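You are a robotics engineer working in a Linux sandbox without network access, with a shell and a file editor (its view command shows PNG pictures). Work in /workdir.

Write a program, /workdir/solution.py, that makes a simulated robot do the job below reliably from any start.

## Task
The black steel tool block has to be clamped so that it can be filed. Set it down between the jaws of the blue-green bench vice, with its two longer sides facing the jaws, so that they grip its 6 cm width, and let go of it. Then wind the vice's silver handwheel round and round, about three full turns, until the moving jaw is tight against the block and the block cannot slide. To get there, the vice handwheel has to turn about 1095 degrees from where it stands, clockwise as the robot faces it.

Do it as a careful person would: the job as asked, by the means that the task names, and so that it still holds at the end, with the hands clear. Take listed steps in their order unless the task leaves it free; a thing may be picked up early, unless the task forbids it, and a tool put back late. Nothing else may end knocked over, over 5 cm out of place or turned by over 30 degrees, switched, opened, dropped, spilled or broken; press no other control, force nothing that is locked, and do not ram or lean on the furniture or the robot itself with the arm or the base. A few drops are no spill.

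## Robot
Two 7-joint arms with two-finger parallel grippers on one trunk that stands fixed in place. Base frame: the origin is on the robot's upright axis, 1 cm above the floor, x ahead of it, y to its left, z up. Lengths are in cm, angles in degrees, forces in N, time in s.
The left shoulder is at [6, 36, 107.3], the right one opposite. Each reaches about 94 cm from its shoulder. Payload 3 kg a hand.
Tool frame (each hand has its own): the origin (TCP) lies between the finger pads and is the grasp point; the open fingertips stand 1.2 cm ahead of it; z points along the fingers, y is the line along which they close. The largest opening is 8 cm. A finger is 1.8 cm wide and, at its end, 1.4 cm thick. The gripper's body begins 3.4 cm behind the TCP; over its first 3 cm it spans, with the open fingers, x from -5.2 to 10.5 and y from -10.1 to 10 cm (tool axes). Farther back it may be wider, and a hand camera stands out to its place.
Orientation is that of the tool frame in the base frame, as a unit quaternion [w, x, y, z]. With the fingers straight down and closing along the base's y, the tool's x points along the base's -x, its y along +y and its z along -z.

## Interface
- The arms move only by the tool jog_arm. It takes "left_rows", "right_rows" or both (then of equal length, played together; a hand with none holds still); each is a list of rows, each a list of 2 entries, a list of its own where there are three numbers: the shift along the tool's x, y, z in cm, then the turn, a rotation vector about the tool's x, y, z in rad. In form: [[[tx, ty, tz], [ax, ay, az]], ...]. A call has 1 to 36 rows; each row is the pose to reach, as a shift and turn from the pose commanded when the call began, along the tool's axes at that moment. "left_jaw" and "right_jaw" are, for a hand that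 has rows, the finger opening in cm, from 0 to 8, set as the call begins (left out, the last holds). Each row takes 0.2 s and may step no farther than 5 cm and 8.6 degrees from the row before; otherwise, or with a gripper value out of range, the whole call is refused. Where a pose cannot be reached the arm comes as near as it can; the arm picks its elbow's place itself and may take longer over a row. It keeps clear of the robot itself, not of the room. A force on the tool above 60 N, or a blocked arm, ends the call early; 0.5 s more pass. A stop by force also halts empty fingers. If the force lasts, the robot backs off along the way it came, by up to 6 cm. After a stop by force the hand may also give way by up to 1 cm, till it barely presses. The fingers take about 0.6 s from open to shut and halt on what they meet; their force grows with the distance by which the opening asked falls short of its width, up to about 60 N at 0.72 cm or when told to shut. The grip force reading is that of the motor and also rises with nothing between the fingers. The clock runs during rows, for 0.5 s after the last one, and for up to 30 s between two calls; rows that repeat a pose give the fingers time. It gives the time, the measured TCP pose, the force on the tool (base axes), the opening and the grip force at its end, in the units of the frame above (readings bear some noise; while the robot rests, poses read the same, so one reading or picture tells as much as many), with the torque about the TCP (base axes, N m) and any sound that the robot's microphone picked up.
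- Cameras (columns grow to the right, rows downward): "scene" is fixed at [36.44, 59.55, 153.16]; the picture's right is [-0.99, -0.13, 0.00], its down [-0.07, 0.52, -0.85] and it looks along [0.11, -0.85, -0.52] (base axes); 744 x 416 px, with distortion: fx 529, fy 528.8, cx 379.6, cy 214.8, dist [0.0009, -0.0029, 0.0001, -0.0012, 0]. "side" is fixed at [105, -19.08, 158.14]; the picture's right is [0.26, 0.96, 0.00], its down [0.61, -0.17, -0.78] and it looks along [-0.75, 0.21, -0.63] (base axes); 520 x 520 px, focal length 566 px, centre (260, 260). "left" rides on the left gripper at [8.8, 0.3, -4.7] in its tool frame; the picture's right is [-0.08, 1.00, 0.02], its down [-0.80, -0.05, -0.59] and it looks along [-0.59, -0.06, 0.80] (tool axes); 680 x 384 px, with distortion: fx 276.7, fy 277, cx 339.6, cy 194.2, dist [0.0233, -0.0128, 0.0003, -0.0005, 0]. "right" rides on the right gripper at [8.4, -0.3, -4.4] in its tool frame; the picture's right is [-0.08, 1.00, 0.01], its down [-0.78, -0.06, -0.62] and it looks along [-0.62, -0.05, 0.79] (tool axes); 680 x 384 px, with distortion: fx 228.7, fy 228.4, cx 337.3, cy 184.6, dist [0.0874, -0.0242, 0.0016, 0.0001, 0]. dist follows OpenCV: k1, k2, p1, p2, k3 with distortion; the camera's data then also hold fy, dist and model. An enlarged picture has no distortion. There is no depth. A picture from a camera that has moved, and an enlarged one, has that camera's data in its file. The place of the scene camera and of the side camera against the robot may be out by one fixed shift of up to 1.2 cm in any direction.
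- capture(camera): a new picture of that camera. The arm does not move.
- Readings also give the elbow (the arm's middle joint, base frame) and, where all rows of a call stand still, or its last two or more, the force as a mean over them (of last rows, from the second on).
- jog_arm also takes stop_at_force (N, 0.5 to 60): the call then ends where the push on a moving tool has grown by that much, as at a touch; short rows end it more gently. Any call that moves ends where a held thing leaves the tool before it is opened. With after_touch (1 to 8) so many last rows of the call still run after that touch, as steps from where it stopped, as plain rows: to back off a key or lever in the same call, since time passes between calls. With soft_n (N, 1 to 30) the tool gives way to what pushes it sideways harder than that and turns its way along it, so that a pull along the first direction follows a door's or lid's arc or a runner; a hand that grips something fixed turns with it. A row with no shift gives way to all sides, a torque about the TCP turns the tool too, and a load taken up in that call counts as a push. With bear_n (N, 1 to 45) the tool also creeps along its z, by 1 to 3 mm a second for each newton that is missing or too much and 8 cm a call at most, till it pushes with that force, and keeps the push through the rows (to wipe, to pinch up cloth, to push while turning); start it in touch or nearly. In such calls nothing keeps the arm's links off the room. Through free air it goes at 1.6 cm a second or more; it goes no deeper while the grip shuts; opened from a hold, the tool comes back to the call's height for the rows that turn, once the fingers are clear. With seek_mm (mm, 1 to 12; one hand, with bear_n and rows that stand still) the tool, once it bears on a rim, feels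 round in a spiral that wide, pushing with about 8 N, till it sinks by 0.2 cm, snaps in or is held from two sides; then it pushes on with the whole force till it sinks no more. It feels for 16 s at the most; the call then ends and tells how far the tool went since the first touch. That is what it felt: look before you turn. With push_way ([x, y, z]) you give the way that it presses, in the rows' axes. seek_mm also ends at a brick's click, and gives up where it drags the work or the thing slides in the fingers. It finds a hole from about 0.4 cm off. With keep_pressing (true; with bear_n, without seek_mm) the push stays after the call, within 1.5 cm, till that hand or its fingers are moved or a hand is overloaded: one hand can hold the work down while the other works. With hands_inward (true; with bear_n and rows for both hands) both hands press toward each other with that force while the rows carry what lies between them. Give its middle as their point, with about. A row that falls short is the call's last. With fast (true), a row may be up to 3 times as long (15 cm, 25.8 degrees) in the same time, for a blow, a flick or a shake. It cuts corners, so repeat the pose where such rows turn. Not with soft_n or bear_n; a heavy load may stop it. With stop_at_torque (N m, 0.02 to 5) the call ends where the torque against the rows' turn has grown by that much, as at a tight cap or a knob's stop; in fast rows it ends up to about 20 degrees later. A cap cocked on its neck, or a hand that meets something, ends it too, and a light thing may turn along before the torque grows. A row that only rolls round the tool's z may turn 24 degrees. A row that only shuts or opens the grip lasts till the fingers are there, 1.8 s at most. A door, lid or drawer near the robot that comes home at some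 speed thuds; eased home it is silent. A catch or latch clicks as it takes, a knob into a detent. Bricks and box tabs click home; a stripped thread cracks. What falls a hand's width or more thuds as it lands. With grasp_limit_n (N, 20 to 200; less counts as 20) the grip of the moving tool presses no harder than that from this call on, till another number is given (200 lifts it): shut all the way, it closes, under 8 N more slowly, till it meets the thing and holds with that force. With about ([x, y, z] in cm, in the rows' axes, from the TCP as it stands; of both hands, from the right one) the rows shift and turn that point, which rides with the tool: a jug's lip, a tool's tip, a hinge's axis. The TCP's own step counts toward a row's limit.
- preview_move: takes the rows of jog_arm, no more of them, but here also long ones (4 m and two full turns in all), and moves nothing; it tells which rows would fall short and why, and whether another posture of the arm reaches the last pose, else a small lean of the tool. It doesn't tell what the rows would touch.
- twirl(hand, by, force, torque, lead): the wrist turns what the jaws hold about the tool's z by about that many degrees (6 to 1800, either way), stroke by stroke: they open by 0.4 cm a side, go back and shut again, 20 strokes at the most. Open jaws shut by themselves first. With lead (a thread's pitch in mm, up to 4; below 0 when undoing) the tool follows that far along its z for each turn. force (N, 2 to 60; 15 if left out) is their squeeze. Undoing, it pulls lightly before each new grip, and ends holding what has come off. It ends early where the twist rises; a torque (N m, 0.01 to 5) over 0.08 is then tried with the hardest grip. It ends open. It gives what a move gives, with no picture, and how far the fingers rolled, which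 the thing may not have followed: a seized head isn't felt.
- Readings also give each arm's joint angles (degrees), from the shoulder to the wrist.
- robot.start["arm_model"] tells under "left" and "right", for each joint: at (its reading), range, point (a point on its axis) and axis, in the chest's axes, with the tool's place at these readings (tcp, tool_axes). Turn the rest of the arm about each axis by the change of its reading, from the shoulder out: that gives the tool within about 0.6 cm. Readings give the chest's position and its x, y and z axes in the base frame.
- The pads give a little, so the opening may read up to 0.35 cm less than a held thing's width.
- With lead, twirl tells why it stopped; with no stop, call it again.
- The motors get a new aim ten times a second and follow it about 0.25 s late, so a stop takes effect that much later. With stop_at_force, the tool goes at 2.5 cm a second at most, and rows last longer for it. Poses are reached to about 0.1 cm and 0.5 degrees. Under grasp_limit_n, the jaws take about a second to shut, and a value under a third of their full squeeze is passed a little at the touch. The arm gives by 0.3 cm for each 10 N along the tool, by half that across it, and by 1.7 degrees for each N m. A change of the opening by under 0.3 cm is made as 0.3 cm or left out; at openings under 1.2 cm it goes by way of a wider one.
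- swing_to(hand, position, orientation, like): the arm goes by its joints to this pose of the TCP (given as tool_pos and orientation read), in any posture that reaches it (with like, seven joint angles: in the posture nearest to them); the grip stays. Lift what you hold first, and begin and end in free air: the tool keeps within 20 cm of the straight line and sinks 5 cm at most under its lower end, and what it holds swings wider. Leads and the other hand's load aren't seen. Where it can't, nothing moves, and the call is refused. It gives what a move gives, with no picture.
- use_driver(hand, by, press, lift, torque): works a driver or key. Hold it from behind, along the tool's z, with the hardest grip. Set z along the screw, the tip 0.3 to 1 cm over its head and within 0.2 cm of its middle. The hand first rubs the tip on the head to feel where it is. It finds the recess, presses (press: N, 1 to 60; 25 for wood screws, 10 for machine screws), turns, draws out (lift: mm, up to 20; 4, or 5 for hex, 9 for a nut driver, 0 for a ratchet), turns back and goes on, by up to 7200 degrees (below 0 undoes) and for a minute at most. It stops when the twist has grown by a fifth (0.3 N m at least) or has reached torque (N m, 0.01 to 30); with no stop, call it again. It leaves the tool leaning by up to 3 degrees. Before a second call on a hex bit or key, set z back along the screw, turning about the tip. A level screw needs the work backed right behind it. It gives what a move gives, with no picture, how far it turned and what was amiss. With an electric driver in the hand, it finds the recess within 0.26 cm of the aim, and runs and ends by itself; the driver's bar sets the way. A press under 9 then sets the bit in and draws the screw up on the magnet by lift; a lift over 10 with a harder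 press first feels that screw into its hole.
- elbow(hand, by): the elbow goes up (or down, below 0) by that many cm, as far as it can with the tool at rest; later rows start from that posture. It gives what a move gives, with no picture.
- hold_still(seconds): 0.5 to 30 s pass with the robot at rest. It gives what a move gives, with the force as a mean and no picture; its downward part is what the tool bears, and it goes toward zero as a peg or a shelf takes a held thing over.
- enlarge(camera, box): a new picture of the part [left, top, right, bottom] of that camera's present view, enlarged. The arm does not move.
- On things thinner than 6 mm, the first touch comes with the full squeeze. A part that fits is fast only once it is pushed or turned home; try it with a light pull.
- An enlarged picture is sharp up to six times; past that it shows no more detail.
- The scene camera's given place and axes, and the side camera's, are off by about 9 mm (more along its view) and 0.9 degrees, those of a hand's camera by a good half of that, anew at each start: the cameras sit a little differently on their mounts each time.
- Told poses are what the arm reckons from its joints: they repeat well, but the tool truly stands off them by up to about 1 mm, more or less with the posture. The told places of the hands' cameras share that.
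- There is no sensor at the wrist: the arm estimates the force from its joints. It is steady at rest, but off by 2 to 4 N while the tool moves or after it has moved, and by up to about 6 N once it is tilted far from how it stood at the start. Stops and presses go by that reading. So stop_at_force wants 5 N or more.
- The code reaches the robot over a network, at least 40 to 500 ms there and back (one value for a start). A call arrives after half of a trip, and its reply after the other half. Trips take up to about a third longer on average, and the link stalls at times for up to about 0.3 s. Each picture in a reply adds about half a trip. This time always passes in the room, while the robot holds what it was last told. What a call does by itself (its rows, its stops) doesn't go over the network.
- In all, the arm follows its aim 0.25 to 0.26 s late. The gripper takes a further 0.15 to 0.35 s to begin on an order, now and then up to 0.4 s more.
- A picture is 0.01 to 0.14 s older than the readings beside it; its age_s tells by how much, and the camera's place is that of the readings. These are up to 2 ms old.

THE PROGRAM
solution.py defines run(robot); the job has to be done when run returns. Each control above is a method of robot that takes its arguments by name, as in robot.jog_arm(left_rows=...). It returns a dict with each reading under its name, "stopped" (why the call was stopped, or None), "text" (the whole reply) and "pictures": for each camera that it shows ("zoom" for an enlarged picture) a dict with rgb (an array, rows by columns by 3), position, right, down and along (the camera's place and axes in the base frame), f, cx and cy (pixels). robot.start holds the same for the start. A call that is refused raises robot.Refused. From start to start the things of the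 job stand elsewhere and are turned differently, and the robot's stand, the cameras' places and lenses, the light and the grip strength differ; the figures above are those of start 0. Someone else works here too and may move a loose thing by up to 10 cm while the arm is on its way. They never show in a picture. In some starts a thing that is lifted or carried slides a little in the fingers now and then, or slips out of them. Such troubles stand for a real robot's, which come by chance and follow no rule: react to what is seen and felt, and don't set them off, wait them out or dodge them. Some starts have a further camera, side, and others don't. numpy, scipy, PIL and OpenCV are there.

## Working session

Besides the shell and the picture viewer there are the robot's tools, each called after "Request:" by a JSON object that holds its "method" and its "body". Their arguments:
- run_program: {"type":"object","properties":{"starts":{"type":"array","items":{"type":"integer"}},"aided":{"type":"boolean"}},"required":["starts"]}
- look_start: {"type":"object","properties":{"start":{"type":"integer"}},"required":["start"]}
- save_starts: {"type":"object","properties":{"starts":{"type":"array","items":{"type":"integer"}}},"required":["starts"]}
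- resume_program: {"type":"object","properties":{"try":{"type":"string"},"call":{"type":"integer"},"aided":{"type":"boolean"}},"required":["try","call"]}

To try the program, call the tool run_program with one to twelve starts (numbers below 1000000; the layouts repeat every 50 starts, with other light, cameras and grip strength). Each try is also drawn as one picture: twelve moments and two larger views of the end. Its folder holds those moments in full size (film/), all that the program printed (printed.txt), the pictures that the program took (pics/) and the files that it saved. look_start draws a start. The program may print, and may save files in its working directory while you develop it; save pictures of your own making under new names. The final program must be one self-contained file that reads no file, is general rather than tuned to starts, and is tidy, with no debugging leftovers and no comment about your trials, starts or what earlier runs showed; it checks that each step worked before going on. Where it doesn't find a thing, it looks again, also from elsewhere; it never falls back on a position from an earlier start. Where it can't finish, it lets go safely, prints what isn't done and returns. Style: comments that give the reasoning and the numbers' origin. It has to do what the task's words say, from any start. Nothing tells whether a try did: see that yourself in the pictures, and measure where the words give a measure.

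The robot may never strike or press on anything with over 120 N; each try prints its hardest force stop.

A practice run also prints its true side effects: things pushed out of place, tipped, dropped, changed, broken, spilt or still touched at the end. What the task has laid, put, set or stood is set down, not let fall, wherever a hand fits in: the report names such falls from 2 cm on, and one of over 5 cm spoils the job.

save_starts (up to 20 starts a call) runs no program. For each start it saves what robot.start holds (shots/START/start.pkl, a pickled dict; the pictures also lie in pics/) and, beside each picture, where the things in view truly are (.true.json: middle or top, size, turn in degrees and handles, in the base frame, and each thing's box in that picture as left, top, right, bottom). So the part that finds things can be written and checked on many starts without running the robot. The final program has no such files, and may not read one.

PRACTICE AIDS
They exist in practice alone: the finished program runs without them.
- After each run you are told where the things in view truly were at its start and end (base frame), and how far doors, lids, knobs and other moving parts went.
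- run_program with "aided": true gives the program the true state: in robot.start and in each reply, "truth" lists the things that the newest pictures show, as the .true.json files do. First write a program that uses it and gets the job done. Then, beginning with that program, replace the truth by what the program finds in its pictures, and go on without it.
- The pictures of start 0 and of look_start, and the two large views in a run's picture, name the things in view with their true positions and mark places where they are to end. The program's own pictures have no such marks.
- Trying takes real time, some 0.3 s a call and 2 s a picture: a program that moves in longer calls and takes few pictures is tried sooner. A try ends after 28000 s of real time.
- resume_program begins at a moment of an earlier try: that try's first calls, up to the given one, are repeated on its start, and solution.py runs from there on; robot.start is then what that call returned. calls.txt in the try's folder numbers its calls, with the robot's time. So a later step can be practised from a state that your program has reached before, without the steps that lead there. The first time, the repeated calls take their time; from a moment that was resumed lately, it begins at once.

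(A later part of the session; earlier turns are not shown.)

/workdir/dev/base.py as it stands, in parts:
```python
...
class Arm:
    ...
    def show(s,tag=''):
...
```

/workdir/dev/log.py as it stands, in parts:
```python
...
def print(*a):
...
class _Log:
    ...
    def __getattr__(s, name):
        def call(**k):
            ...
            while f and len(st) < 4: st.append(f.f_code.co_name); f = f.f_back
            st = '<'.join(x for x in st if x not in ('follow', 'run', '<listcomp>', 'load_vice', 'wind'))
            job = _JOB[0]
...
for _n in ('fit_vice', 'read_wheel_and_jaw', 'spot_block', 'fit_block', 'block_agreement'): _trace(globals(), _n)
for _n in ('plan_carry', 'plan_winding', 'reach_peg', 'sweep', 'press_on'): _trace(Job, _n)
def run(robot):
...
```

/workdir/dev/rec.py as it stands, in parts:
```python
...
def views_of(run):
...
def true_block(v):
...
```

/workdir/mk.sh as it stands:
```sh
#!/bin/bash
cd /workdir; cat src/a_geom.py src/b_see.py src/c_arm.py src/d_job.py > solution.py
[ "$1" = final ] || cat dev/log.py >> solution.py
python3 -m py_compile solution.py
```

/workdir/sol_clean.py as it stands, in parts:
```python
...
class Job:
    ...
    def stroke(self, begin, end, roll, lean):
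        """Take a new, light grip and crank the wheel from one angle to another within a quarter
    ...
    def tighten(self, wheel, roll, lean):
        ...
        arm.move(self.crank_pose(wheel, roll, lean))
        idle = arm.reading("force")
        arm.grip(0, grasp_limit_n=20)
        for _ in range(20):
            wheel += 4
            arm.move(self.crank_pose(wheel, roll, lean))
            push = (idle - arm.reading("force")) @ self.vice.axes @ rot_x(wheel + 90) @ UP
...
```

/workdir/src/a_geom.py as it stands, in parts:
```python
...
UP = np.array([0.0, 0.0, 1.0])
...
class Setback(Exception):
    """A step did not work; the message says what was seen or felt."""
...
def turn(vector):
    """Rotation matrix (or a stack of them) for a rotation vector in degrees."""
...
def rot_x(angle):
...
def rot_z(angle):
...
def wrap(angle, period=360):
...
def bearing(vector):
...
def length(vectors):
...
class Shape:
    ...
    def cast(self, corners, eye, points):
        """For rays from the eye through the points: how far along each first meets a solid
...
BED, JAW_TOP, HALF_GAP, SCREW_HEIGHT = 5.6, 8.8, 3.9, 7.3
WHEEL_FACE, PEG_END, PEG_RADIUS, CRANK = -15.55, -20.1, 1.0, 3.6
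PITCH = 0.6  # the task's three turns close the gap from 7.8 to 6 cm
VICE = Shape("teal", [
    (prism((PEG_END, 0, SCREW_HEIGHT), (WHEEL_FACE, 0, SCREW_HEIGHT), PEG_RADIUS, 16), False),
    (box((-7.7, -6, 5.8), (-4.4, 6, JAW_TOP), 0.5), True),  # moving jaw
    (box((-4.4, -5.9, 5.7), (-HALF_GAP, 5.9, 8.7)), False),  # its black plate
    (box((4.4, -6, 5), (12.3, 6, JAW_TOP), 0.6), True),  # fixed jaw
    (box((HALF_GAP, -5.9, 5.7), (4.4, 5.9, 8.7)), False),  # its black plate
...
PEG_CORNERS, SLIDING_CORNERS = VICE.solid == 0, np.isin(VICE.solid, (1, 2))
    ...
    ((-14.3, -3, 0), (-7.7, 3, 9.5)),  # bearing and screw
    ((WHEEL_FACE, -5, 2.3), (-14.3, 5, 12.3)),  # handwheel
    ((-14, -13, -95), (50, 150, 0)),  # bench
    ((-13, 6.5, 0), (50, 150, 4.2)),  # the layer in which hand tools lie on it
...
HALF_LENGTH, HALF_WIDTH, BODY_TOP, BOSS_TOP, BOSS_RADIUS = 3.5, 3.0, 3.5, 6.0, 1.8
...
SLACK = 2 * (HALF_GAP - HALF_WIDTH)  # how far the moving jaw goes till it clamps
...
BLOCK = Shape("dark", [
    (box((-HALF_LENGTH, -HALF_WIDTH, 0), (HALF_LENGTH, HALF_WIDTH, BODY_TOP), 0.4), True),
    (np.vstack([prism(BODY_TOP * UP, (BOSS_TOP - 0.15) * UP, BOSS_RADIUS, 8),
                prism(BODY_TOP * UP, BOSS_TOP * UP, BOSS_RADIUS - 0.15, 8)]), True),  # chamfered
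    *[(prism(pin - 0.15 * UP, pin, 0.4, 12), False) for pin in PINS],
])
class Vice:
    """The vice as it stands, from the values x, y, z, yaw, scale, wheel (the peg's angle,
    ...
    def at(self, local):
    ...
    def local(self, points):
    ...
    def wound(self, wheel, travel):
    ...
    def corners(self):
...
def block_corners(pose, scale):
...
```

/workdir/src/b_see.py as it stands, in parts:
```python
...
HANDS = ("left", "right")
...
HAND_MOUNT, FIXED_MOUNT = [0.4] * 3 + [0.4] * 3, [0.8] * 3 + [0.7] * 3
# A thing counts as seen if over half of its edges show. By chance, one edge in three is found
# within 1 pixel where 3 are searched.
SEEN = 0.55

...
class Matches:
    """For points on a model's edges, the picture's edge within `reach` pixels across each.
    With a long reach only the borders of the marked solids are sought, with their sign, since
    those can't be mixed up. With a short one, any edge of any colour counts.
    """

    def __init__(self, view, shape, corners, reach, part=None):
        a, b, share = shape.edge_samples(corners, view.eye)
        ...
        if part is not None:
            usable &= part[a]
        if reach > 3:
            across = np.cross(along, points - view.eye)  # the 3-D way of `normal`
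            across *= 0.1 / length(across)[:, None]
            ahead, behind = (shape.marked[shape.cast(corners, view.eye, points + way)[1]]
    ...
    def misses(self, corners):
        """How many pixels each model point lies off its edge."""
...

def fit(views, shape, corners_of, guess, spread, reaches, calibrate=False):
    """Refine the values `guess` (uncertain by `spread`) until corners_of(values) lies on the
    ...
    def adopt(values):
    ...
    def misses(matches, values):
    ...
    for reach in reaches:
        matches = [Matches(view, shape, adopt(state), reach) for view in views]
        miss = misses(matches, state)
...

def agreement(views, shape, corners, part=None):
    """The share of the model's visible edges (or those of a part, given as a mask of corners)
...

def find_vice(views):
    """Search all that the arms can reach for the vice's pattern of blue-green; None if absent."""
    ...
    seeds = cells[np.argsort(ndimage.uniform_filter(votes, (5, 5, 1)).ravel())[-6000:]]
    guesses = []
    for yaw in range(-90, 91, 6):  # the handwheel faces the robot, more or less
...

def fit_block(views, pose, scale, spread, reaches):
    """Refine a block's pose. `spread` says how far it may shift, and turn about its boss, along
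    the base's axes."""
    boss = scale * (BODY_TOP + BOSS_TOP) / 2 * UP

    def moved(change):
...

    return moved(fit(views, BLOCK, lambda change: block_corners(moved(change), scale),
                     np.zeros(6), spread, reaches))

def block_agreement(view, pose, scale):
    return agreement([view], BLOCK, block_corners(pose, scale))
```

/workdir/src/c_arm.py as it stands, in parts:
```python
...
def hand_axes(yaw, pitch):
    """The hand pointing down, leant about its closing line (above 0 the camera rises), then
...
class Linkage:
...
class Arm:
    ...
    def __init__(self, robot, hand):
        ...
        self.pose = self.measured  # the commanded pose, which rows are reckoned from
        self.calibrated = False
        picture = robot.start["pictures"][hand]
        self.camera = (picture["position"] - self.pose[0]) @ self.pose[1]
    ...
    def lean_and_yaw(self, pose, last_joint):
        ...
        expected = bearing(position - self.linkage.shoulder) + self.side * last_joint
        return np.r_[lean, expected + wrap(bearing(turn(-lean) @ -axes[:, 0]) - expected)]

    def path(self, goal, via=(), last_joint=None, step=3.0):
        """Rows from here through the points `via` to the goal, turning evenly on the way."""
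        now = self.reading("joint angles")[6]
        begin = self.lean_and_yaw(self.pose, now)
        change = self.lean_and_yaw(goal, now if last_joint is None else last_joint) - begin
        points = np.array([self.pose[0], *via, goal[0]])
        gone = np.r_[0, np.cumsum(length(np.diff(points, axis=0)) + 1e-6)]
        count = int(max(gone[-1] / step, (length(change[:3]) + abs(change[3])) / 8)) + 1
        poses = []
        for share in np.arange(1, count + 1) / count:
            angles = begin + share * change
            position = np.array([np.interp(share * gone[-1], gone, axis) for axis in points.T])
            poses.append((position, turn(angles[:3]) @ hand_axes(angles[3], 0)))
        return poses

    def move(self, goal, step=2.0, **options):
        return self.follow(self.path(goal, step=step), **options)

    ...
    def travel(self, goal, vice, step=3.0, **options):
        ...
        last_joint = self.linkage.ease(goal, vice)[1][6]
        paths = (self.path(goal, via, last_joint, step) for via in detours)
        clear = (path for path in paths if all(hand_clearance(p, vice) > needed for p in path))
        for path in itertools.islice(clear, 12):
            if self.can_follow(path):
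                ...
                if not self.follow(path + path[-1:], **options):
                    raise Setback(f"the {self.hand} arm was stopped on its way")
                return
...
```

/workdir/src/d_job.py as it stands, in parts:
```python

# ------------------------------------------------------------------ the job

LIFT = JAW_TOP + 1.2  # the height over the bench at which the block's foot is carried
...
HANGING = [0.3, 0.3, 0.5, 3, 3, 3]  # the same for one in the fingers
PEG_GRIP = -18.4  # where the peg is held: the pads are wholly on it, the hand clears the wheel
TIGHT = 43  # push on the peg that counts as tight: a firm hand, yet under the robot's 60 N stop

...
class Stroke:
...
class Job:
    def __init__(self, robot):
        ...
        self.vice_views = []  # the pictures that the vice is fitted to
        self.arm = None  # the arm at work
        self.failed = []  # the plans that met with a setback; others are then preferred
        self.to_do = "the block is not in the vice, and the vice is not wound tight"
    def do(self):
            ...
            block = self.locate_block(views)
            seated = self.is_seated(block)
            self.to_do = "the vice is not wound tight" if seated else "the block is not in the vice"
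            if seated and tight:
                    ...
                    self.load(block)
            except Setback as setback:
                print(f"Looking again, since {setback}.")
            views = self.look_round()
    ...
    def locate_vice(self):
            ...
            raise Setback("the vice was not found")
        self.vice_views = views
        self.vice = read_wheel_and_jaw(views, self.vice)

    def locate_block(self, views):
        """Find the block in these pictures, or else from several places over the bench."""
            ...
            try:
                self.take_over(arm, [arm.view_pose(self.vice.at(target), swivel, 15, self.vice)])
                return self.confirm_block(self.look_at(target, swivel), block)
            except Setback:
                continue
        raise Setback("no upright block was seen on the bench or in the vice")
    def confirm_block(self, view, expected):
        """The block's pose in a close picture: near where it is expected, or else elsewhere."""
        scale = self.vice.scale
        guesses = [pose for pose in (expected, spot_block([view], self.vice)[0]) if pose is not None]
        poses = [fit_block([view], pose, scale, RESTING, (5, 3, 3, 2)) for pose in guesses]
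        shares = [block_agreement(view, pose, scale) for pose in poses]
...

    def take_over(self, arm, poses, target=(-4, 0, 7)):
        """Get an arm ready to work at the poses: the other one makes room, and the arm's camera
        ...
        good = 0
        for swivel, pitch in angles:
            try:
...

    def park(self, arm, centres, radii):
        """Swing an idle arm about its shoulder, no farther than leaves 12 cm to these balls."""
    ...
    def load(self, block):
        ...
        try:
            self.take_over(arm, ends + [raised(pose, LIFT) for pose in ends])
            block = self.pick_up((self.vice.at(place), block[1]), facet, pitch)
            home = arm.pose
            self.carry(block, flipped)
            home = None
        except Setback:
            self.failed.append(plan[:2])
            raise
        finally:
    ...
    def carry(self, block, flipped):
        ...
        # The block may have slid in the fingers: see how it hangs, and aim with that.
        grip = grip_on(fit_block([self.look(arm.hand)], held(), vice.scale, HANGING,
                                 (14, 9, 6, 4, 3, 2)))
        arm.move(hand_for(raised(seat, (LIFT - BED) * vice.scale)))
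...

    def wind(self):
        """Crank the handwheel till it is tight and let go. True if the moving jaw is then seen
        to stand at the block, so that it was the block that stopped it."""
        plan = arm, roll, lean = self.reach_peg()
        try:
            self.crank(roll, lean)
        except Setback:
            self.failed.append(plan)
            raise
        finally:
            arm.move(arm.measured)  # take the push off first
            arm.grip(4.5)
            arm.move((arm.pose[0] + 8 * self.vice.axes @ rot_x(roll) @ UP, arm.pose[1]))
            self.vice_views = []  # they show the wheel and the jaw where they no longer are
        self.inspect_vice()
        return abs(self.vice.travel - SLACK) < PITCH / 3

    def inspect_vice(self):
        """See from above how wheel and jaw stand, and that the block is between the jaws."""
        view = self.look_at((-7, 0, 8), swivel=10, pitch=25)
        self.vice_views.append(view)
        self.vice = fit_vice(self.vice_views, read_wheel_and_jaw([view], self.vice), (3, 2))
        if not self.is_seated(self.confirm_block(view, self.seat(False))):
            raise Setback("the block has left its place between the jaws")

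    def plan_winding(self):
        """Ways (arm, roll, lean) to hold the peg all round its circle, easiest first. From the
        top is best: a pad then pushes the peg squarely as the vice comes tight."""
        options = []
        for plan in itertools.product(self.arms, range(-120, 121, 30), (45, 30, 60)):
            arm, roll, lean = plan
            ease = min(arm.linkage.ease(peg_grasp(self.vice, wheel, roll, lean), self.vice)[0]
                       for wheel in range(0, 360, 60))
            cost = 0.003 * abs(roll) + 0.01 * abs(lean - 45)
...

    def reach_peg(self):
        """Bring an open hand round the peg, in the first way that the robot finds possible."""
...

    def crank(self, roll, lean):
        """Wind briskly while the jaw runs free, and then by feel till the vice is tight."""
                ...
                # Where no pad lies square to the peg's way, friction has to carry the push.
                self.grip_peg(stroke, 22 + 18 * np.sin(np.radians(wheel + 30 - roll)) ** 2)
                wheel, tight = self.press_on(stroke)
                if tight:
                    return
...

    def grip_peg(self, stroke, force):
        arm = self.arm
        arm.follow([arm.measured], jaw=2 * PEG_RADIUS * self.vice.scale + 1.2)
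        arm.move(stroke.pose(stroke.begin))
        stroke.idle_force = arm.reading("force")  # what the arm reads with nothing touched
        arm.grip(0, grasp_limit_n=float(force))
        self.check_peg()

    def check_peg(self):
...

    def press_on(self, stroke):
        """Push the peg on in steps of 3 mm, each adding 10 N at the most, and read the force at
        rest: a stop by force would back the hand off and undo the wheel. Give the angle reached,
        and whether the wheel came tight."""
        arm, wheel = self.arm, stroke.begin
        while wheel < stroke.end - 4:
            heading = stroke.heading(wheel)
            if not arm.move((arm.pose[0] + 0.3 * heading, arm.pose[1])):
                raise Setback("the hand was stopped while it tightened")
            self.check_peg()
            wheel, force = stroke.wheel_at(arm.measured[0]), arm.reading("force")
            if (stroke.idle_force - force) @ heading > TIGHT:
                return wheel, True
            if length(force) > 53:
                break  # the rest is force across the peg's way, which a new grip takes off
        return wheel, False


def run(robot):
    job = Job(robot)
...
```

View /workdir/pics/m.png

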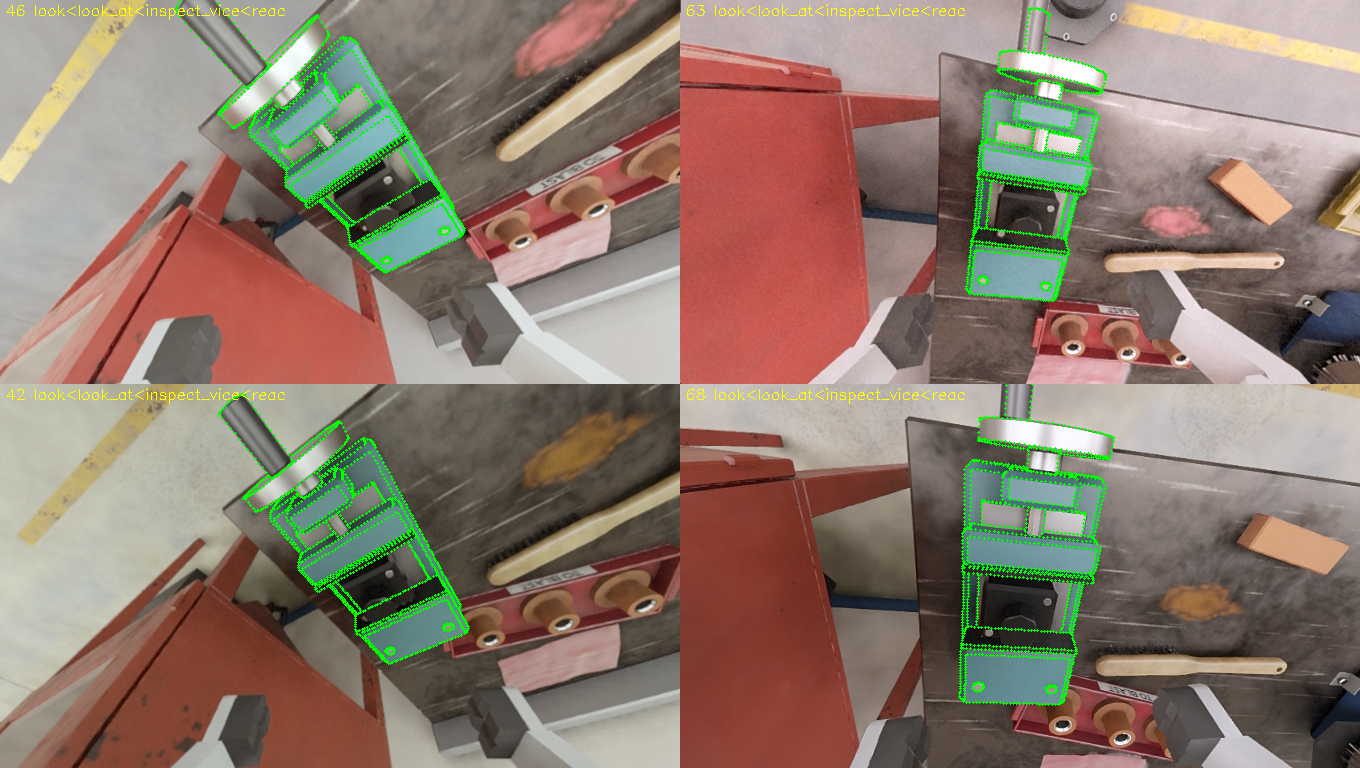

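```bash
cd /workdir && cat > dev/ed.py <<'E'
def edit(path,*pairs):
    s=open('/workdir/'+path).read()
    for a,b in zip(pairs[::2],pairs[1::2]):
        if isinstance(a,tuple):
            i=s.index(a[0]); j=s.index(a[1],i) if a[1] else len(s); s=s[:i]+b+s[j:]
        else:
            assert s.count(a)==1,(s.count(a),a); s=s.replace(a,b)
    open('/workdir/'+path,'w').write(s)
E
python3 - <<'E'
exec(open('/workdir/dev/ed.py').read())
edit('src/a_geom.py',
"    ((WHEEL_FACE, -5, 2.3), (-14.3, 5, 12.3)),  # handwheel\n",
"    ((PEG_END, -5, 2.3), (-14.3, 5, 12.3)),  # handwheel, with the peg at any angle\n    ((-1.8, -1.8, 0), (2.7, 1.8, 11.6)),  # the block's boss, once it is in the vice\n")
edit('src/b_see.py',
"SEEN = 0.55","SEEN = 0.58",
"""# A thing counts as seen if over half of its edges show. By chance, one edge in three is found
# within 1 pixel where 3 are searched.""","""# A thing counts as seen if this share of its edges shows. That is well over chance, by which one
# edge in three is found within 1 pixel where 3 are searched.""",
"""those can't be mixed up. With a short one, any edge of any colour counts.
    \"\"\"

    def __init__(self, view, shape, corners, reach, part=None):""",
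"""those can't be mixed up. With a short one, any edge of any colour counts. The search can be
    kept to a `part` of the model (a mask of corners), and to what the `vice` doesn't hide.
    \"\"\"

    def __init__(self, view, shape, corners, reach, part=None, vice=None):""",
"""            usable &= part[a]
""","""            usable &= part[a]
        if vice is not None:
            usable &= VICE.cast(vice.corners(), view.eye, points)[0] > 0.98
""",
"reaches, calibrate=False):","reaches, calibrate=False, **limits):",
"Matches(view, shape, adopt(state), reach) for","Matches(view, shape, adopt(state), reach, **limits) for",
('def agreement(','def find_vice'),'''def agreement(views, shape, corners, **limits):
    """The share of the model's visible edges that the pictures show within a pixel."""
    matches = [Matches(view, shape, corners, 3, **limits) for view in views]
    hits = sum(np.sum(np.abs(m.misses(corners)) < 1) for m in matches)
    return hits / max(sum(m.sought for m in matches), 30)


def fit_vice(views, vice, reaches):
    """Refine the vice's place and size, and with them the cameras."""
    def placed(values):
        return Vice([*values, vice.wheel, vice.travel])

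    return placed(fit(views, VICE, lambda values: placed(values).corners(), vice.values[:5],
                      [2, 2, 2, 5, 0.03], reaches, calibrate=True))


def read_wheel_and_jaw(views, vice):
    """Try every angle of the peg and every place of the moving jaw against the pictures. The
    peg takes views from two sides, as one line of sight crosses its circle twice."""
    def best(options, part):
        return max(options, key=lambda v: agreement(views, VICE, v.corners(), part=part))

    vice = best([vice.wound(a, vice.travel) for a in range(-180, 180, 2)], PEG_CORNERS)
    vice = best([vice.wound(vice.wheel, t) for t in np.arange(-1.5, 2.5, 0.08)], SLIDING_CORNERS)
    return vice.wound(*fit(views, VICE, lambda values: vice.wound(*values).corners(),
                           vice.values[5:], [2, 0.1], (3, 2)))


''',
"def fit_block(views, pose, scale, spread, reaches):","def fit_block(view, pose, vice, spread, reaches):",
"    boss = scale * (BODY_TOP","    boss = vice.scale * (BODY_TOP",
("    return moved(fit(views, BLOCK",None),'''    return moved(fit([view], BLOCK, lambda change: block_corners(moved(change), vice.scale),
                     np.zeros(6), spread, reaches, vice=vice))


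def block_agreement(view, pose, vice):
    return agreement([view], BLOCK, block_corners(pose, vice.scale), vice=vice)


''')
edit('src/c_arm.py',
('        """Rows from here through the points','    def move('),'''        """Rows from here through the points `via` to the goal, turning evenly on the way."""
        now = self.reading("joint angles")[6]
        lean, yaw = self.lean_and_yaw(self.pose, now)
        end_lean, end_yaw = self.lean_and_yaw(goal, now if last_joint is None else last_joint)
        # The lean swings round with the yaw if it then changes less: a load stays level so.
        swing = min((0, end_yaw - yaw), key=lambda angle: length(rot_z(angle) @ lean - end_lean))
        change = rot_z(-swing) @ end_lean - lean
        points = np.array([self.pose[0], *via, goal[0]])
        gone = np.r_[0, np.cumsum(length(np.diff(points, axis=0)) + 1e-6)]
        count = int(max(gone[-1] / step, (length(change) + abs(end_yaw - yaw)) / 8)) + 1
        return [(np.array([np.interp(share * gone[-1], gone, axis) for axis in points.T]),
                 turn(rot_z(share * swing) @ (lean + share * change))
                 @ hand_axes(yaw + share * (end_yaw - yaw), 0))
                for share in np.arange(1, count + 1) / count]

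''',
"        return np.r_[lean, expected + wrap(bearing(turn(-lean) @ -axes[:, 0]) - expected)]","        return lean, expected + wrap(bearing(turn(-lean) @ -axes[:, 0]) - expected)",
"        self.calibrated = False\n","        self.calibrated = False  # whether its camera's mounting error is known\n",
'''raise Setback(f"the {self.hand} arm was stopped on its way")''','''reason = self.reply["stopped"] or "out of reach"
                    raise Setback(f"the {self.hand} arm did not get through ({reason})")''')
edit('src/d_job.py',
"\n# ------------------------------------------------------------------ the job","# ------------------------------------------------------------------ the job",
"TIGHT = 43 ","""# Close views of the vice, as (swivel, pitch) of the hand. They differ in both, for only a turning
# hand tells its camera's mounting error from the vice's place.
SURVEY = ((-45, 0), (55, 0), (0, 25))
TIGHT = 43 """,
"""        self.arm = None  # the arm at work
""","""        self.wheel_views = []  # those of them taken since the wheel was last touched
        self.arm = None  # the arm at work
        self.set_down = True  # false while the block is carried, and after it has slipped out
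""",
"            seated = self.is_seated(block)\n","            seated = self.is_seated(block) and self.set_down\n",
"        self.vice_views = views\n","        self.vice_views, self.wheel_views = views, views.copy()\n",
"""                self.take_over(arm, [arm.view_pose(self.vice.at(target), swivel, 15, self.vice)])
""","""                self.take_over(arm, [arm.view_pose(self.vice.at(target), swivel, 15, self.vice)])
                if not arm.calibrated:
                    self.survey((-4, 0, 7))
""",
"""        scale = self.vice.scale
        guesses =""","        guesses =",
"fit_block([view], pose, scale, RESTING","fit_block(view, pose, self.vice, RESTING",
"block_agreement(view, pose, scale)","block_agreement(view, pose, self.vice)",
"fit_block([self.look(arm.hand)], held(), vice.scale, HANGING,\n                                 (14","fit_block(self.look(arm.hand), held(), vice, HANGING, (14",
"    def locate_block(",'''    def survey(self, target, needed=2, angles=SURVEY):
        """Take close views of a point of the vice, fit the vice and the camera anew, and give
        the views. One that can't be had is left out."""
        views = []
        for swivel, pitch in angles:
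            try:
                view = self.look_at(target, swivel, pitch)
            except Setback:
                continue
            self.vice_views.append(view)
            self.wheel_views.append(view)
            self.vice = fit_vice(self.vice_views, self.vice, (14, 9, 6, 4, 3, 2))
            views.append(view)
        fixed = ~(PEG_CORNERS | SLIDING_CORNERS)
        views = [v for v in views if agreement([v], VICE, self.vice.corners(), part=fixed) > SEEN]
        if len(views) < needed:
            raise Setback(f"the {self.arm.hand} camera got no good views of the vice")
        self.arm.calibrated = True
        return views

    def locate_block(''',
("    def take_over(","    def park("),'''    def take_over(self, arm, poses):
        """Put an arm to work at these poses and round the vice: the other one makes room."""
        views = [arm.view_pose(self.vice.at((-7, 0, 8)), *angles, self.vice) for angles in SURVEY]
        postures = [arm.linkage.ease(pose, self.vice)[1] for pose in views + poses]
        self.park(self.arms[arm is self.arms[0]], *arm.linkage.balls(np.array(postures)))
        self.arm = arm

''',
"""for pose in ends])
            block = self.pick_up((self.vice.at(place), block[1]), facet, pitch)
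            home = arm.pose
            self.carry(block, flipped)
            home = None
""","""for pose in ends])
            if not arm.calibrated:
                self.survey((-4, 0, 7))
            block = self.pick_up((self.vice.at(place), block[1]), facet, pitch)
            home, self.set_down = arm.pose, False
            self.carry(block, flipped)
            home, self.set_down = None, True
""",
("    def wind(self):","    def plan_winding"),'''    def wind(self):
        """Crank the handwheel till it is tight and let go. True if the moving jaw is then seen
        to stand at the block, so that it was the block that stopped it."""
        plan = arm, roll, lean = self.approach_wheel()
        self.wheel_views = []
        try:
            if not arm.move(peg_grasp(self.vice, self.vice.wheel, roll, lean), 0.5, stop_at_force=15):
                raise Setback("the hand was stopped on its way to the peg")
            self.crank(roll, lean)
        except Setback:
            self.failed.append(plan)
            raise
        finally:
            self.leave_wheel(roll)
        self.inspect_vice()
        return abs(self.vice.travel - SLACK) < PITCH / 3

    def leave_wheel(self, roll):
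        arm, side = self.arm, rot_x(roll) @ UP
        arm.move(arm.measured)  # take the push off first
        arm.grip(4.5)
        place = self.vice.local(arm.pose[0])
        way = (OFF_WHEEL - (place - SCREW_HEIGHT * UP) @ side) * side
        arm.move((self.vice.at(place + way), arm.pose[1]), 1.0)

    def inspect_vice(self):
        """See how wheel and jaw stand, and that the block is between the jaws."""
        views = self.survey((-10, 0, 8))
        self.vice = read_wheel_and_jaw(self.wheel_views, self.vice)
        if not self.is_seated(self.confirm_block(views[-1], self.seat(False))):
            raise Setback("the block has left its place between the jaws")

''',
("    def reach_peg(","    def crank("),'''    def approach_wheel(self):
        """Bring an open hand beside the wheel, in line with the peg, in the first way that the
        robot finds possible all round."""
        inspected = False
        for arm, roll, lean in self.plan_winding():
            def poses():
                wheel = self.vice.wheel
                offset = OFF_WHEEL - CRANK * np.cos(np.radians(wheel - roll))
                return [peg_grasp(self.vice, wheel, roll, lean, offset),
                        *[peg_grasp(self.vice, wheel + a, roll, lean) for a in range(0, 361, 30)]]

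            if not inspected or arm is not self.arm:
                self.take_over(arm, poses()[::3])
                self.inspect_vice()
                inspected = True
            if not arm.can_follow(poses()):
                continue
            try:
                arm.travel(poses()[0], self.vice, step=2, jaw=4.5)
            except Setback:
                continue
            if arm.can_follow(poses()):  # asked again, now from the posture that it came to
                return arm, roll, lean
        raise Setback("no hand can follow the handwheel's peg")

''',
"PEG_GRIP = -18.4 ","OFF_WHEEL = 9  # so far from the screw's axis, the fingers are 3 cm clear of the peg's circle\nPEG_GRIP = -18.4 ",
("    def press_on(","def run("),'''    def press_on(self, stroke):
        """Push the peg on in small steps and read the force at rest, since a stop by force would
        back the hand off and undo the wheel. Give the angle reached, and whether it is tight."""
        arm, wheel, push = self.arm, stroke.begin, 0
        while wheel < stroke.end - 4 and push < TIGHT:
            heading = stroke.heading(wheel)
            step = np.clip((TIGHT + 2 - push) / 30, 0.1, 0.3)  # the arm's stiffness is 30 N a cm
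            if not arm.move((arm.pose[0] + step * heading, arm.pose[1])):
                raise Setback("the hand was stopped while it tightened")
            self.check_peg()
            wheel, force = stroke.wheel_at(arm.measured[0]), arm.reading("force")
            push = (stroke.idle_force - force) @ heading
            if length(force) > 53:
                break  # the rest is force across the peg's way, which a new grip takes off
        return wheel, push >= TIGHT


''')
edit('src/d_job.py',"    def survey(self, target, needed=2, angles=SURVEY):","    def survey(self, target):","for swivel, pitch in angles:","for swivel, pitch in SURVEY:","len(views) < needed","len(views) < 2")
edit('dev/log.py',"'reach_peg'","'approach_wheel'","'load_vice', 'wind'","'load', 'wind', 'do', 'g'")
E
./mk.sh
```

```text
(no output)
```

Request:
{"method": "run_program", "body": {"starts": [7,9,2], "aided": true}}

```text
start 7: the program ran to its end; ended at 244 s after 151 calls; force stops 1, the hardest at 96 N; side effects: none; picture: runs/013_start7/film.png
truly, at the start (base frame, cm): tool block middle [43.2, -42.6, 93.8], turned -30.0 degrees; vice jaws top [35.0, -66.3, 96.6], turned -139.0 degrees; vice handwheel middle [24.3, -54.0, 98.8], turned to -0.0 degrees (shut 0.0, open 360.0); vice jaw middle [30.9, -61.6, 98.4], slid to -0.0 (shut -1.6, open 2.7); wire brush middle [59.8, -55.4, 92.8], turned -173.0 degrees
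truly, at the end (base frame, cm): tool block middle [35.3, -66.9, 99.8], turned 41.0 degrees; vice jaws top [35.0, -66.3, 96.6], turned -139.0 degrees; vice handwheel middle [24.2, -54.1, 98.0], turned to 883.2 degrees (shut 0.0, open 360.0); vice jaw middle [31.9, -62.8, 98.4], slid to 1.58 (shut -1.6, open 2.7); wire brush middle [59.8, -55.4, 92.8], turned -173.0 degrees; oilstone middle [59.5, -40.2, 91.8], turned -147.0 degrees
truly, parts that move: vice handwheel turns from 0 (shut) to 360 (open) degrees: -0 at the start, -0 to 883.2 on the way, 883.2 at the end; vice jaw slides from -16 (shut) to 27 (open) mm: -0 at the start, -0 to 15.8 on the way, 15.8 at the end; finishing bench right drawer slides from 0 (shut) to 399 (open) mm: 0 at the start, 0 to 0 on the way, 0 at the end
Looking again, since the peg is not between the fingers.
Not done: the vice is not wound tight, because row 1 steps farther than a row can; nothing moved.

start 9: the program ran to its end; ended at 256 s after 143 calls; force stops 0; side effects: none; picture: runs/013_start9/film.png
truly, at the start (base frame, cm): tool block middle [55.6, 6.1, 94.5], turned 1.0 degrees; vice jaws top [65.3, -5.8, 97.3], turned -85.0 degrees; vice handwheel middle [49.1, -7.2, 99.5], turned to -0.0 degrees (shut 0.0, open 360.0); oilstone middle [56.4, 28.3, 92.5], turned -111.0 degrees; wire brush middle [69.7, 23.6, 93.4], turned -73.0 degrees; vice jaw middle [59.1, -6.3, 99.1], slid to -0.0 (shut -1.6, open 2.7); wire wheel brush middle [80.1, 49.1, 108.4], turned to 0.0 degrees (shut 0.0, open 360.0); burred hub middle [51.9, 49.3, 94.1], turned 119.0 degrees; blast cabinet door middle [59.3, -58.0, 115.3], turned to 0.0 degrees (shut 0.0, open 110.0)
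truly, at the end (base frame, cm): tool block middle [66.2, -5.7, 100.5], turned 95.0 degrees; vice jaws top [65.3, -5.8, 97.3], turned -85.0 degrees; vice handwheel middle [49.1, -7.3, 99.5], turned to 1098.0 degrees (shut 0.0, open 360.0); vice jaw middle [61.0, -6.1, 99.1], slid to 1.95 (shut -1.6, open 2.7); blast cabinet door middle [59.3, -58.0, 115.3], turned to 0.0 degrees (shut 0.0, open 110.0); wire brush middle [69.7, 23.6, 93.4], turned -73.0 degrees
truly, parts that move: vice handwheel turns from 0 (shut) to 360 (open) degrees: -0 at the start, -0 to 1098.1 on the way, 1098 at the end; vice jaw slides from -16 (shut) to 27 (open) mm: -0 at the start, -0 to 19.5 on the way, 19.5 at the end; wire wheel brush turns from 0 (shut) to 360 (open) degrees: 0 at the start, 0 to 0 on the way, 0 at the end; blast cabinet door turns from 0 (shut) to 110 (open) degrees: 0 at the start, 0 to 0 on the way, 0 at the end; wire wheel motor switch turns from 0 (shut) to 90 (open) degrees: -0 at the start, -0 to -0 on the way, -0 at the end
Looking again, since the block is not where it was.
The block is clamped in the vice.

start 2: the program ran to its end; ended at 293 s after 142 calls; force stops 0; side effects: none; picture: runs/013_start2/film.png
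truly, at the start (base frame, cm): tool block middle [50.5, 55.8, 93.0], turned 6.0 degrees; vice jaws top [61.5, 42.3, 95.8], turned -44.0 degrees; vice handwheel middle [50.3, 30.6, 98.0], turned to 0.0 degrees (shut 0.0, open 360.0); vice jaw middle [57.3, 37.9, 97.6], slid to 0.0 (shut -1.6, open 2.7); oilstone middle [32.0, 58.8, 91.0], turned -67.0 degrees
truly, at the end (base frame, cm): tool block middle [62.3, 43.0, 99.0], turned -44.0 degrees; vice jaws top [61.5, 42.3, 95.8], turned -44.0 degrees; vice handwheel middle [50.4, 30.5, 98.0], turned to 1099.1 degrees (shut 0.0, open 360.0); vice jaw middle [58.6, 39.3, 97.6], slid to 1.96 (shut -1.6, open 2.7); wire wheel brush middle [36.4, 93.3, 106.9], turned to 0.0 degrees (shut 0.0, open 360.0); wire brush middle [49.7, 74.4, 92.0], turned -60.0 degrees; oilstone middle [32.0, 58.8, 91.0], turned -67.0 degrees; rusty hub middle [60.2, 80.9, 92.7], turned 102.0 degrees; rusty hub middle [53.2, 89.0, 92.7], turned -138.0 degrees
truly, parts that move: vice handwheel turns from 0 (shut) to 360 (open) degrees: 0 at the start, 0 to 1099.2 on the way, 1099.1 at the end; vice jaw slides from -16 (shut) to 27 (open) mm: 0 at the start, 0 to 19.6 on the way, 19.6 at the end; finishing bench right drawer slides from 0 (shut) to 397 (open) mm: 0 at the start, 0 to 0 on the way, 0 at the end; wire wheel brush turns from 0 (shut) to 360 (open) degrees: 0 at the start, 0 to 0 on the way, 0 at the end; blast cabinet door turns from 0 (shut) to 110 (open) degrees: 0 at the start, 0 to 0 on the way, 0 at the end
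Looking again, since the block stands elsewhere now.
The block is clamped in the vice.
```

```bash
cd /workdir; grep -E "approach_wheel \[|plan_wind|read_wheel| sweep<|park" runs/013_start7/log.txt | cut -c1-330; tail -7 runs/013_start7/log.txt | cut -c1-200; echo; grep -B8 "^Looking" runs/013_start9/log.txt | cut -c1-150; grep "move<press_on" runs/013_start9/log.txt | cut -c1-100 | tail -9
```

```text
    read_wheel_and_jaw [35.407, -66.047, 90.641, -49.327, 1.066, -0.244, -0.04]
    plan_winding [['left', -90, 45], ['left', -60, 45], ['left', -120, 45], ['left', -30, 60]]
#32 t55.2 travel<park<take_over r n11 p[22.6, -64.54, 127.35] F[0.8, -1.5, 0.3] w6.15/0.0 q[-38, -41, -14, 125, -9, 95, 11]
    read_wheel_and_jaw [35.04, -66.301, 90.608, -49.065, 1.074, -0.155, -0.031]
    approach_wheel ['left', -120, 45]
#64 t106.7 sweep<crank l n8 p[19.63, -53.62, 101.32] F[-2.5, 3.2, -1.4] w2.11/16.9 q[50, 76, 57, 58, 134, 40, -82]
#68 t115.4 sweep<crank l n18 p[21.78, -51.73, 94.44] F[-11.8, -16.1, -3.1] w2.12/17.2 q[48, 80, 54, 61, 130, 46, -80]
#72 t123.2 sweep<crank l n10 p[24.66, -49.16, 95.59] F[-9.1, -10.2, -6.2] w2.11/21.9 q[41, 76, 55, 70, 130, 48, -80]
    plan_winding [['left', -90, 45], ['left', -60, 45], ['left', -30, 60], ['left', -60, 60]]
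#84 t140.2 travel<park<take_over r n2 p[22.59, -64.57, 127.35] F[1.2, -0.6, 0.2] w6.15/0.0 q[-38, -41, -14, 125, -9, 95, 11]
    read_wheel_and_jaw [35.04, -66.299, 90.611, -49.048, 1.074, 155.787, 0.18]
    approach_wheel ['left', -120, 45]
#116 t174.4 sweep<crank l n11 p[24.51, -49.31, 95.53] F[-8.8, -13.3, -2.5] w2.12/21.1 q[54, 65, 30, 72, 146, 58, -69]
#120 t183.4 sweep<crank l n19 p[22.69, -50.92, 102.31] F[4.4, 7.2, -7.4] w2.11/20.9 q[55, 60, 33, 70, 149, 52, -70]
#124 t191.4 sweep<crank l n11 p[19.6, -53.47, 101.26] F[-2.3, 5.4, -2.6] w2.11/16.2 q[50, 77, 58, 59, 133, 41, -82]
#128 t200.6 sweep<crank l n18 p[21.57, -51.8, 94.52] F[-13.5, -14.7, -0.6] w2.12/23.2 q[48, 81, 55, 61, 129, 46, -80]
#132 t207.7 sweep<crank l n10 p[24.53, -49.31, 95.71] F[-9.5, -13.6, -5.5] w2.11/16.3 q[41, 77, 56, 69, 129, 48, -80]
#136 t216.5 sweep<crank l n18 p[22.65, -50.94, 102.35] F[3.3, 6.5, -7.7] w2.12/17.8 q[43, 72, 58, 68, 134, 42, -82]
#140 t223.7 sweep<crank l n10 p[19.6, -53.45, 101.38] F[-3.3, 6.5, -1.1] w2.12/17.2 q[50, 76, 57, 59, 134, 41, -82]
#144 t233.9 sweep<crank l n19 p[21.62, -51.78, 94.44] F[-11.7, -15.5, -3.7] w2.11/20.8 q[48, 80, 54, 61, 130, 47, -79]
#145 t236.1 grip_peg<crank l n1 p[21.59, -51.86, 94.47] F[-4.8, -3.7, -4.4] w3.32/0.0 q[48, 81, 54, 60, 129, 47, -78]
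#146 t237.7 move<grip_peg<crank l n36 p[21.67, -51.89, 94.51] F[-5.8, -5.1, -4.6] w3.32/0.0 q[54, 81, 44, 50, 102, 53, -41] left hand out of reach, approached as far as the arm can: row 5 (row 5: the 
#147 t239.4 grip<grip_peg<crank l n1 p[21.68, -51.87, 94.53] F[-7.1, -3.8, -4.0] w2.52/17.2 q[54, 81, 44, 50, 102, 53, -42] stops so far: 1, the hardest at 96 N
#148 t240.5 move<leave_wheel l n1 p[21.68, -51.88, 94.53] F[-6.3, -5.2, -4.3] w2.52/17.0 q[54, 81, 44, 50, 102, 53, -42] stops so far: 1, the hardest at 96 N
#149 t241.8 grip<leave_wheel l n1 p[21.67, -51.86, 94.52] F[-6.2, -3.6, -4.4] w4.51/0.0 q[54, 81, 44, 50, 102, 54, -42] stops so far: 1, the hardest at 96 N
#150 t244.3 move<leave_wheel l n9 p[26.48, -47.28, 90.57] F[-17.4, 0.0, -0.4] w4.51/0.0 q[45, 80, 43, 60, 101, 59, -46] stops so far: 1, the hardest at 96 N
Not done: the vice is not wound tight, because row 1 steps farther than a row can; nothing moved.

#16 capture look<look_again<pick_up right TRUE block [63.7, 6.7, 94.5] 0.0 0 wheel -0.0
    spot_block [[[63.65, 7.15, 91.5], 'yaw-8.0 tilt0.0'], np.float32(0.7469529)]
    fit_block [[55.43, 6.16, 91.56], 'yaw1.2 tilt0.0']
    fit_block [[63.69, 6.98, 91.52], 'yaw-5.3 tilt0.0']
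    block_agreement 0.41
    block_agreement 0.53
#17 t34.1 grip<let_go r n1 p[55.51, 6.18, 100.87] F[-0.2, 0.3, -1.6] w6.19/0.1 q[36, 21, 4, 100, -2, 60, 109]
#18 t36.0 move<let_go r n6 p[55.46, 6.14, 110.97] F[-1.1, -1.2, -2.9] w6.19/0.3 q[36, 17, 5, 90, -1, 73, 108]
Looking again, since the block is not where it was.
#119 t221.3 move<press_on l n1 p[45.72, -7.5, 102.76] F[-7.8, 7.6, -4.6] w2.13/21.6 q[47, 4, 8, 127,
#120 t222.1 move<press_on l n1 p[45.7, -7.7, 102.79] F[-9.3, 11.5, -5.8] w2.13/22.0 q[47, 4, 8, 127,
#121 t223.1 move<press_on l n1 p[45.75, -7.9, 102.85] F[-11.4, 13.1, -5.2] w2.13/21.0 q[47, 5, 8, 12
#122 t223.9 move<press_on l n1 p[45.75, -8.09, 102.88] F[-12.7, 17.3, -6.5] w2.13/20.6 q[47, 5, 8, 1
#123 t224.8 move<press_on l n1 p[45.76, -8.26, 102.87] F[-12.7, 21.0, -6.0] w2.09/20.1 q[47, 5, 8, 1
#124 t225.8 move<press_on l n1 p[45.8, -8.39, 102.89] F[-14.6, 24.7, -5.7] w2.13/21.0 q[47, 5, 8, 12
#125 t226.6 move<press_on l n1 p[45.8, -8.58, 102.91] F[-17.1, 29.5, -5.3] w2.13/21.4 q[47, 6, 8, 12
#126 t227.6 move<press_on l n1 p[45.82, -8.66, 102.93] F[-20.4, 36.2, -4.9] w2.13/22.2 q[47, 6, 8, 1
#127 t228.4 move<press_on l n1 p[45.82, -8.67, 102.93] F[-21.1, 37.9, -4.8] w2.13/23.1 q[47, 6, 8, 1
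```

```bash
cd /workdir && grep -E "^#7[3-5] " runs/013_start7/log.txt | cut -c1-120; python3 - <<'E'
exec(open('/workdir/dev/ed.py').read())
edit('src/c_arm.py',
"def path(self, goal, via=(), last_joint=None, step=3.0):","def path(self, goal, via, step, last_joint=None):",
('        """Rows from here through the points','        # The lean swings'),'''        """Rows from here through the points `via` to the goal, turning evenly on the way: the
        shorter way round, or else the way that brings the last joint near to `last_joint`."""
        lean, yaw = self.lean_and_yaw(self.pose, self.reading("joint angles")[6])
        end_lean, end_yaw = self.lean_and_yaw(goal, last_joint or 0)
        if last_joint is None:
            end_yaw = yaw + wrap(end_yaw - yaw)
''',
"self.follow(self.path(goal, step=step), **options)","self.follow(self.path(goal, [], step), **options)",
"        paths = (self.path(goal, via, last_joint, step) for via in detours)\n","        paths = (self.path(goal, via, step, way) for via in detours for way in (last_joint, None))\n",
"itertools.islice(clear, 12)","itertools.islice(clear, 24)")
edit('src/d_job.py',
"""            except Setback as setback:
                print(""","""            except (Setback, self.robot.Refused) as setback:
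                print(""",
"        arm.move(stroke.pose(stroke.begin))\n","""        if not arm.move(stroke.pose(stroke.begin)):
            raise Setback("the hand did not get to its place on the peg")
""",
("        arm, wheel, push = self.arm","def run("),'''        arm, wheel, push, across = self.arm, stroke.begin, 0, 0
        while wheel < stroke.end - 4 and push < TIGHT:
            heading = stroke.heading(wheel)
            step = np.clip((TIGHT + 2 - push) / STIFFNESS, 0.1, 0.3) * heading
            # Giving way to half of the force across the peg's way keeps that small.
            if not arm.move((arm.pose[0] + step + across / (2 * STIFFNESS), arm.pose[1])):
                raise Setback("the hand was stopped while it tightened")
            self.check_peg()
            wheel, felt = stroke.wheel_at(arm.measured[0]), arm.reading("force") - idle
            push = -felt @ heading
            across = felt + push * heading
        return wheel, push >= TIGHT


''',
"    def press_on(self, stroke):","    def press_on(self, stroke, idle):",
"""        stroke.idle_force = arm.reading("force")  # what the arm reads with nothing touched
        arm.grip(0, grasp_limit_n=float(force))
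        self.check_peg()
""","""        idle = arm.reading("force")
        arm.grip(0, grasp_limit_n=float(force))
        self.check_peg()
        return idle
""",
"""    def grip_peg(self, stroke, force):
""","""    def grip_peg(self, stroke, force):
        \"\"\"Grip the peg anew for a stroke. Give the force that the arm read while it was free.\"\"\"
""",
"""                self.grip_peg(stroke, 22 + 18 * np.sin(np.radians(wheel + 30 - roll)) ** 2)
                wheel, tight = self.press_on(stroke)
""","""                squeeze = 22 + 18 * np.sin(np.radians(wheel + 30 - roll)) ** 2
                wheel, tight = self.press_on(stroke, self.grip_peg(stroke, squeeze))
""",
"TIGHT = 43 ","STIFFNESS = 30  # N for each cm that the arm gives\nTIGHT = 43 ")
E
./mk.sh; cat > dev/t_blk.py <<'E'
exec(open('/workdir/dev/rec.py').read())
rng=np.random.default_rng(0)
S=[(5,3,3,2),(10,7,5,3,2),(16,11,7,5,3,2),(3,3,3,3,2)]
res=[]
for run in sys.argv[1:]:
    for v in [v for v in views_of(run) if v.camera in HANDS and 'pick_up' in v.st][:3]:
        b=true_block(v)
        if b is None: continue
        for k in range(4):
            g=(b[0]+np.r_[rng.normal(0,.35,2),0],rot_z(rng.normal(0,5))@b[1]); row=[]
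            for r in S:
                f=fit_block(v,g,v.vice,RESTING,r); row.append(block_agreement(v,f,v.vice)>0.66 and length(f[0]-b[0])<.4)
            res.append(row)
print(len(res),np.mean(res,0))
E
nproc; OMP_NUM_THREADS=1 python3 dev/t_blk.py 007_start{1,2,3,7,9,31} 013_start9 012_start3
```

```text
#73 t124.6 grip_peg<crank l n1 p[24.66, -49.16, 95.59] F[-5.7, -5.4, -4.1] w3.3/0.0 q[41, 76, 55, 70, 130, 48, -80]
#74 t129.3 move<grip_peg<crank l n36 p[24.48, -49.41, 95.83] F[-12.0, 17.8, 2.7] w3.32/0.0 q[74, 58, 1, 74, 164, 63, -20
#75 t132.0 grip<grip_peg<crank l n1 p[24.45, -49.42, 95.81] F[-6.4, 0.7, -3.4] w0.09/0.0 q[74, 59, 1, 74, 164, 64, -210]
2
96 [0.51041667 0.85416667 0.96875    0.3125    ]
```

```bash
cd /workdir && python3 - <<'E'
exec(open('/workdir/dev/ed.py').read())
edit('src/b_see.py',"def fit_block(view, pose, vice, spread, reaches):","def fit_block(view, pose, vice, spread):",
"np.zeros(6), spread, reaches, vice=vice))","np.zeros(6), spread, (16, 11, 7, 5, 3, 2), vice=vice))")
edit('src/d_job.py',"RESTING, (5, 3, 3, 2))","RESTING)","HANGING, (14, 9, 6, 4, 3, 2)))","HANGING))")
E
./mk.sh; grep -n "fit_block" src/*.py
```

```text
src/b_see.py:295:def fit_block(view, pose, vice, spread):
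src/d_job.py:170:        poses = [fit_block(view, pose, self.vice, RESTING) for pose in guesses]
src/d_job.py:316:        grip = grip_on(fit_block(self.look(arm.hand), held(), vice, HANGING))
```

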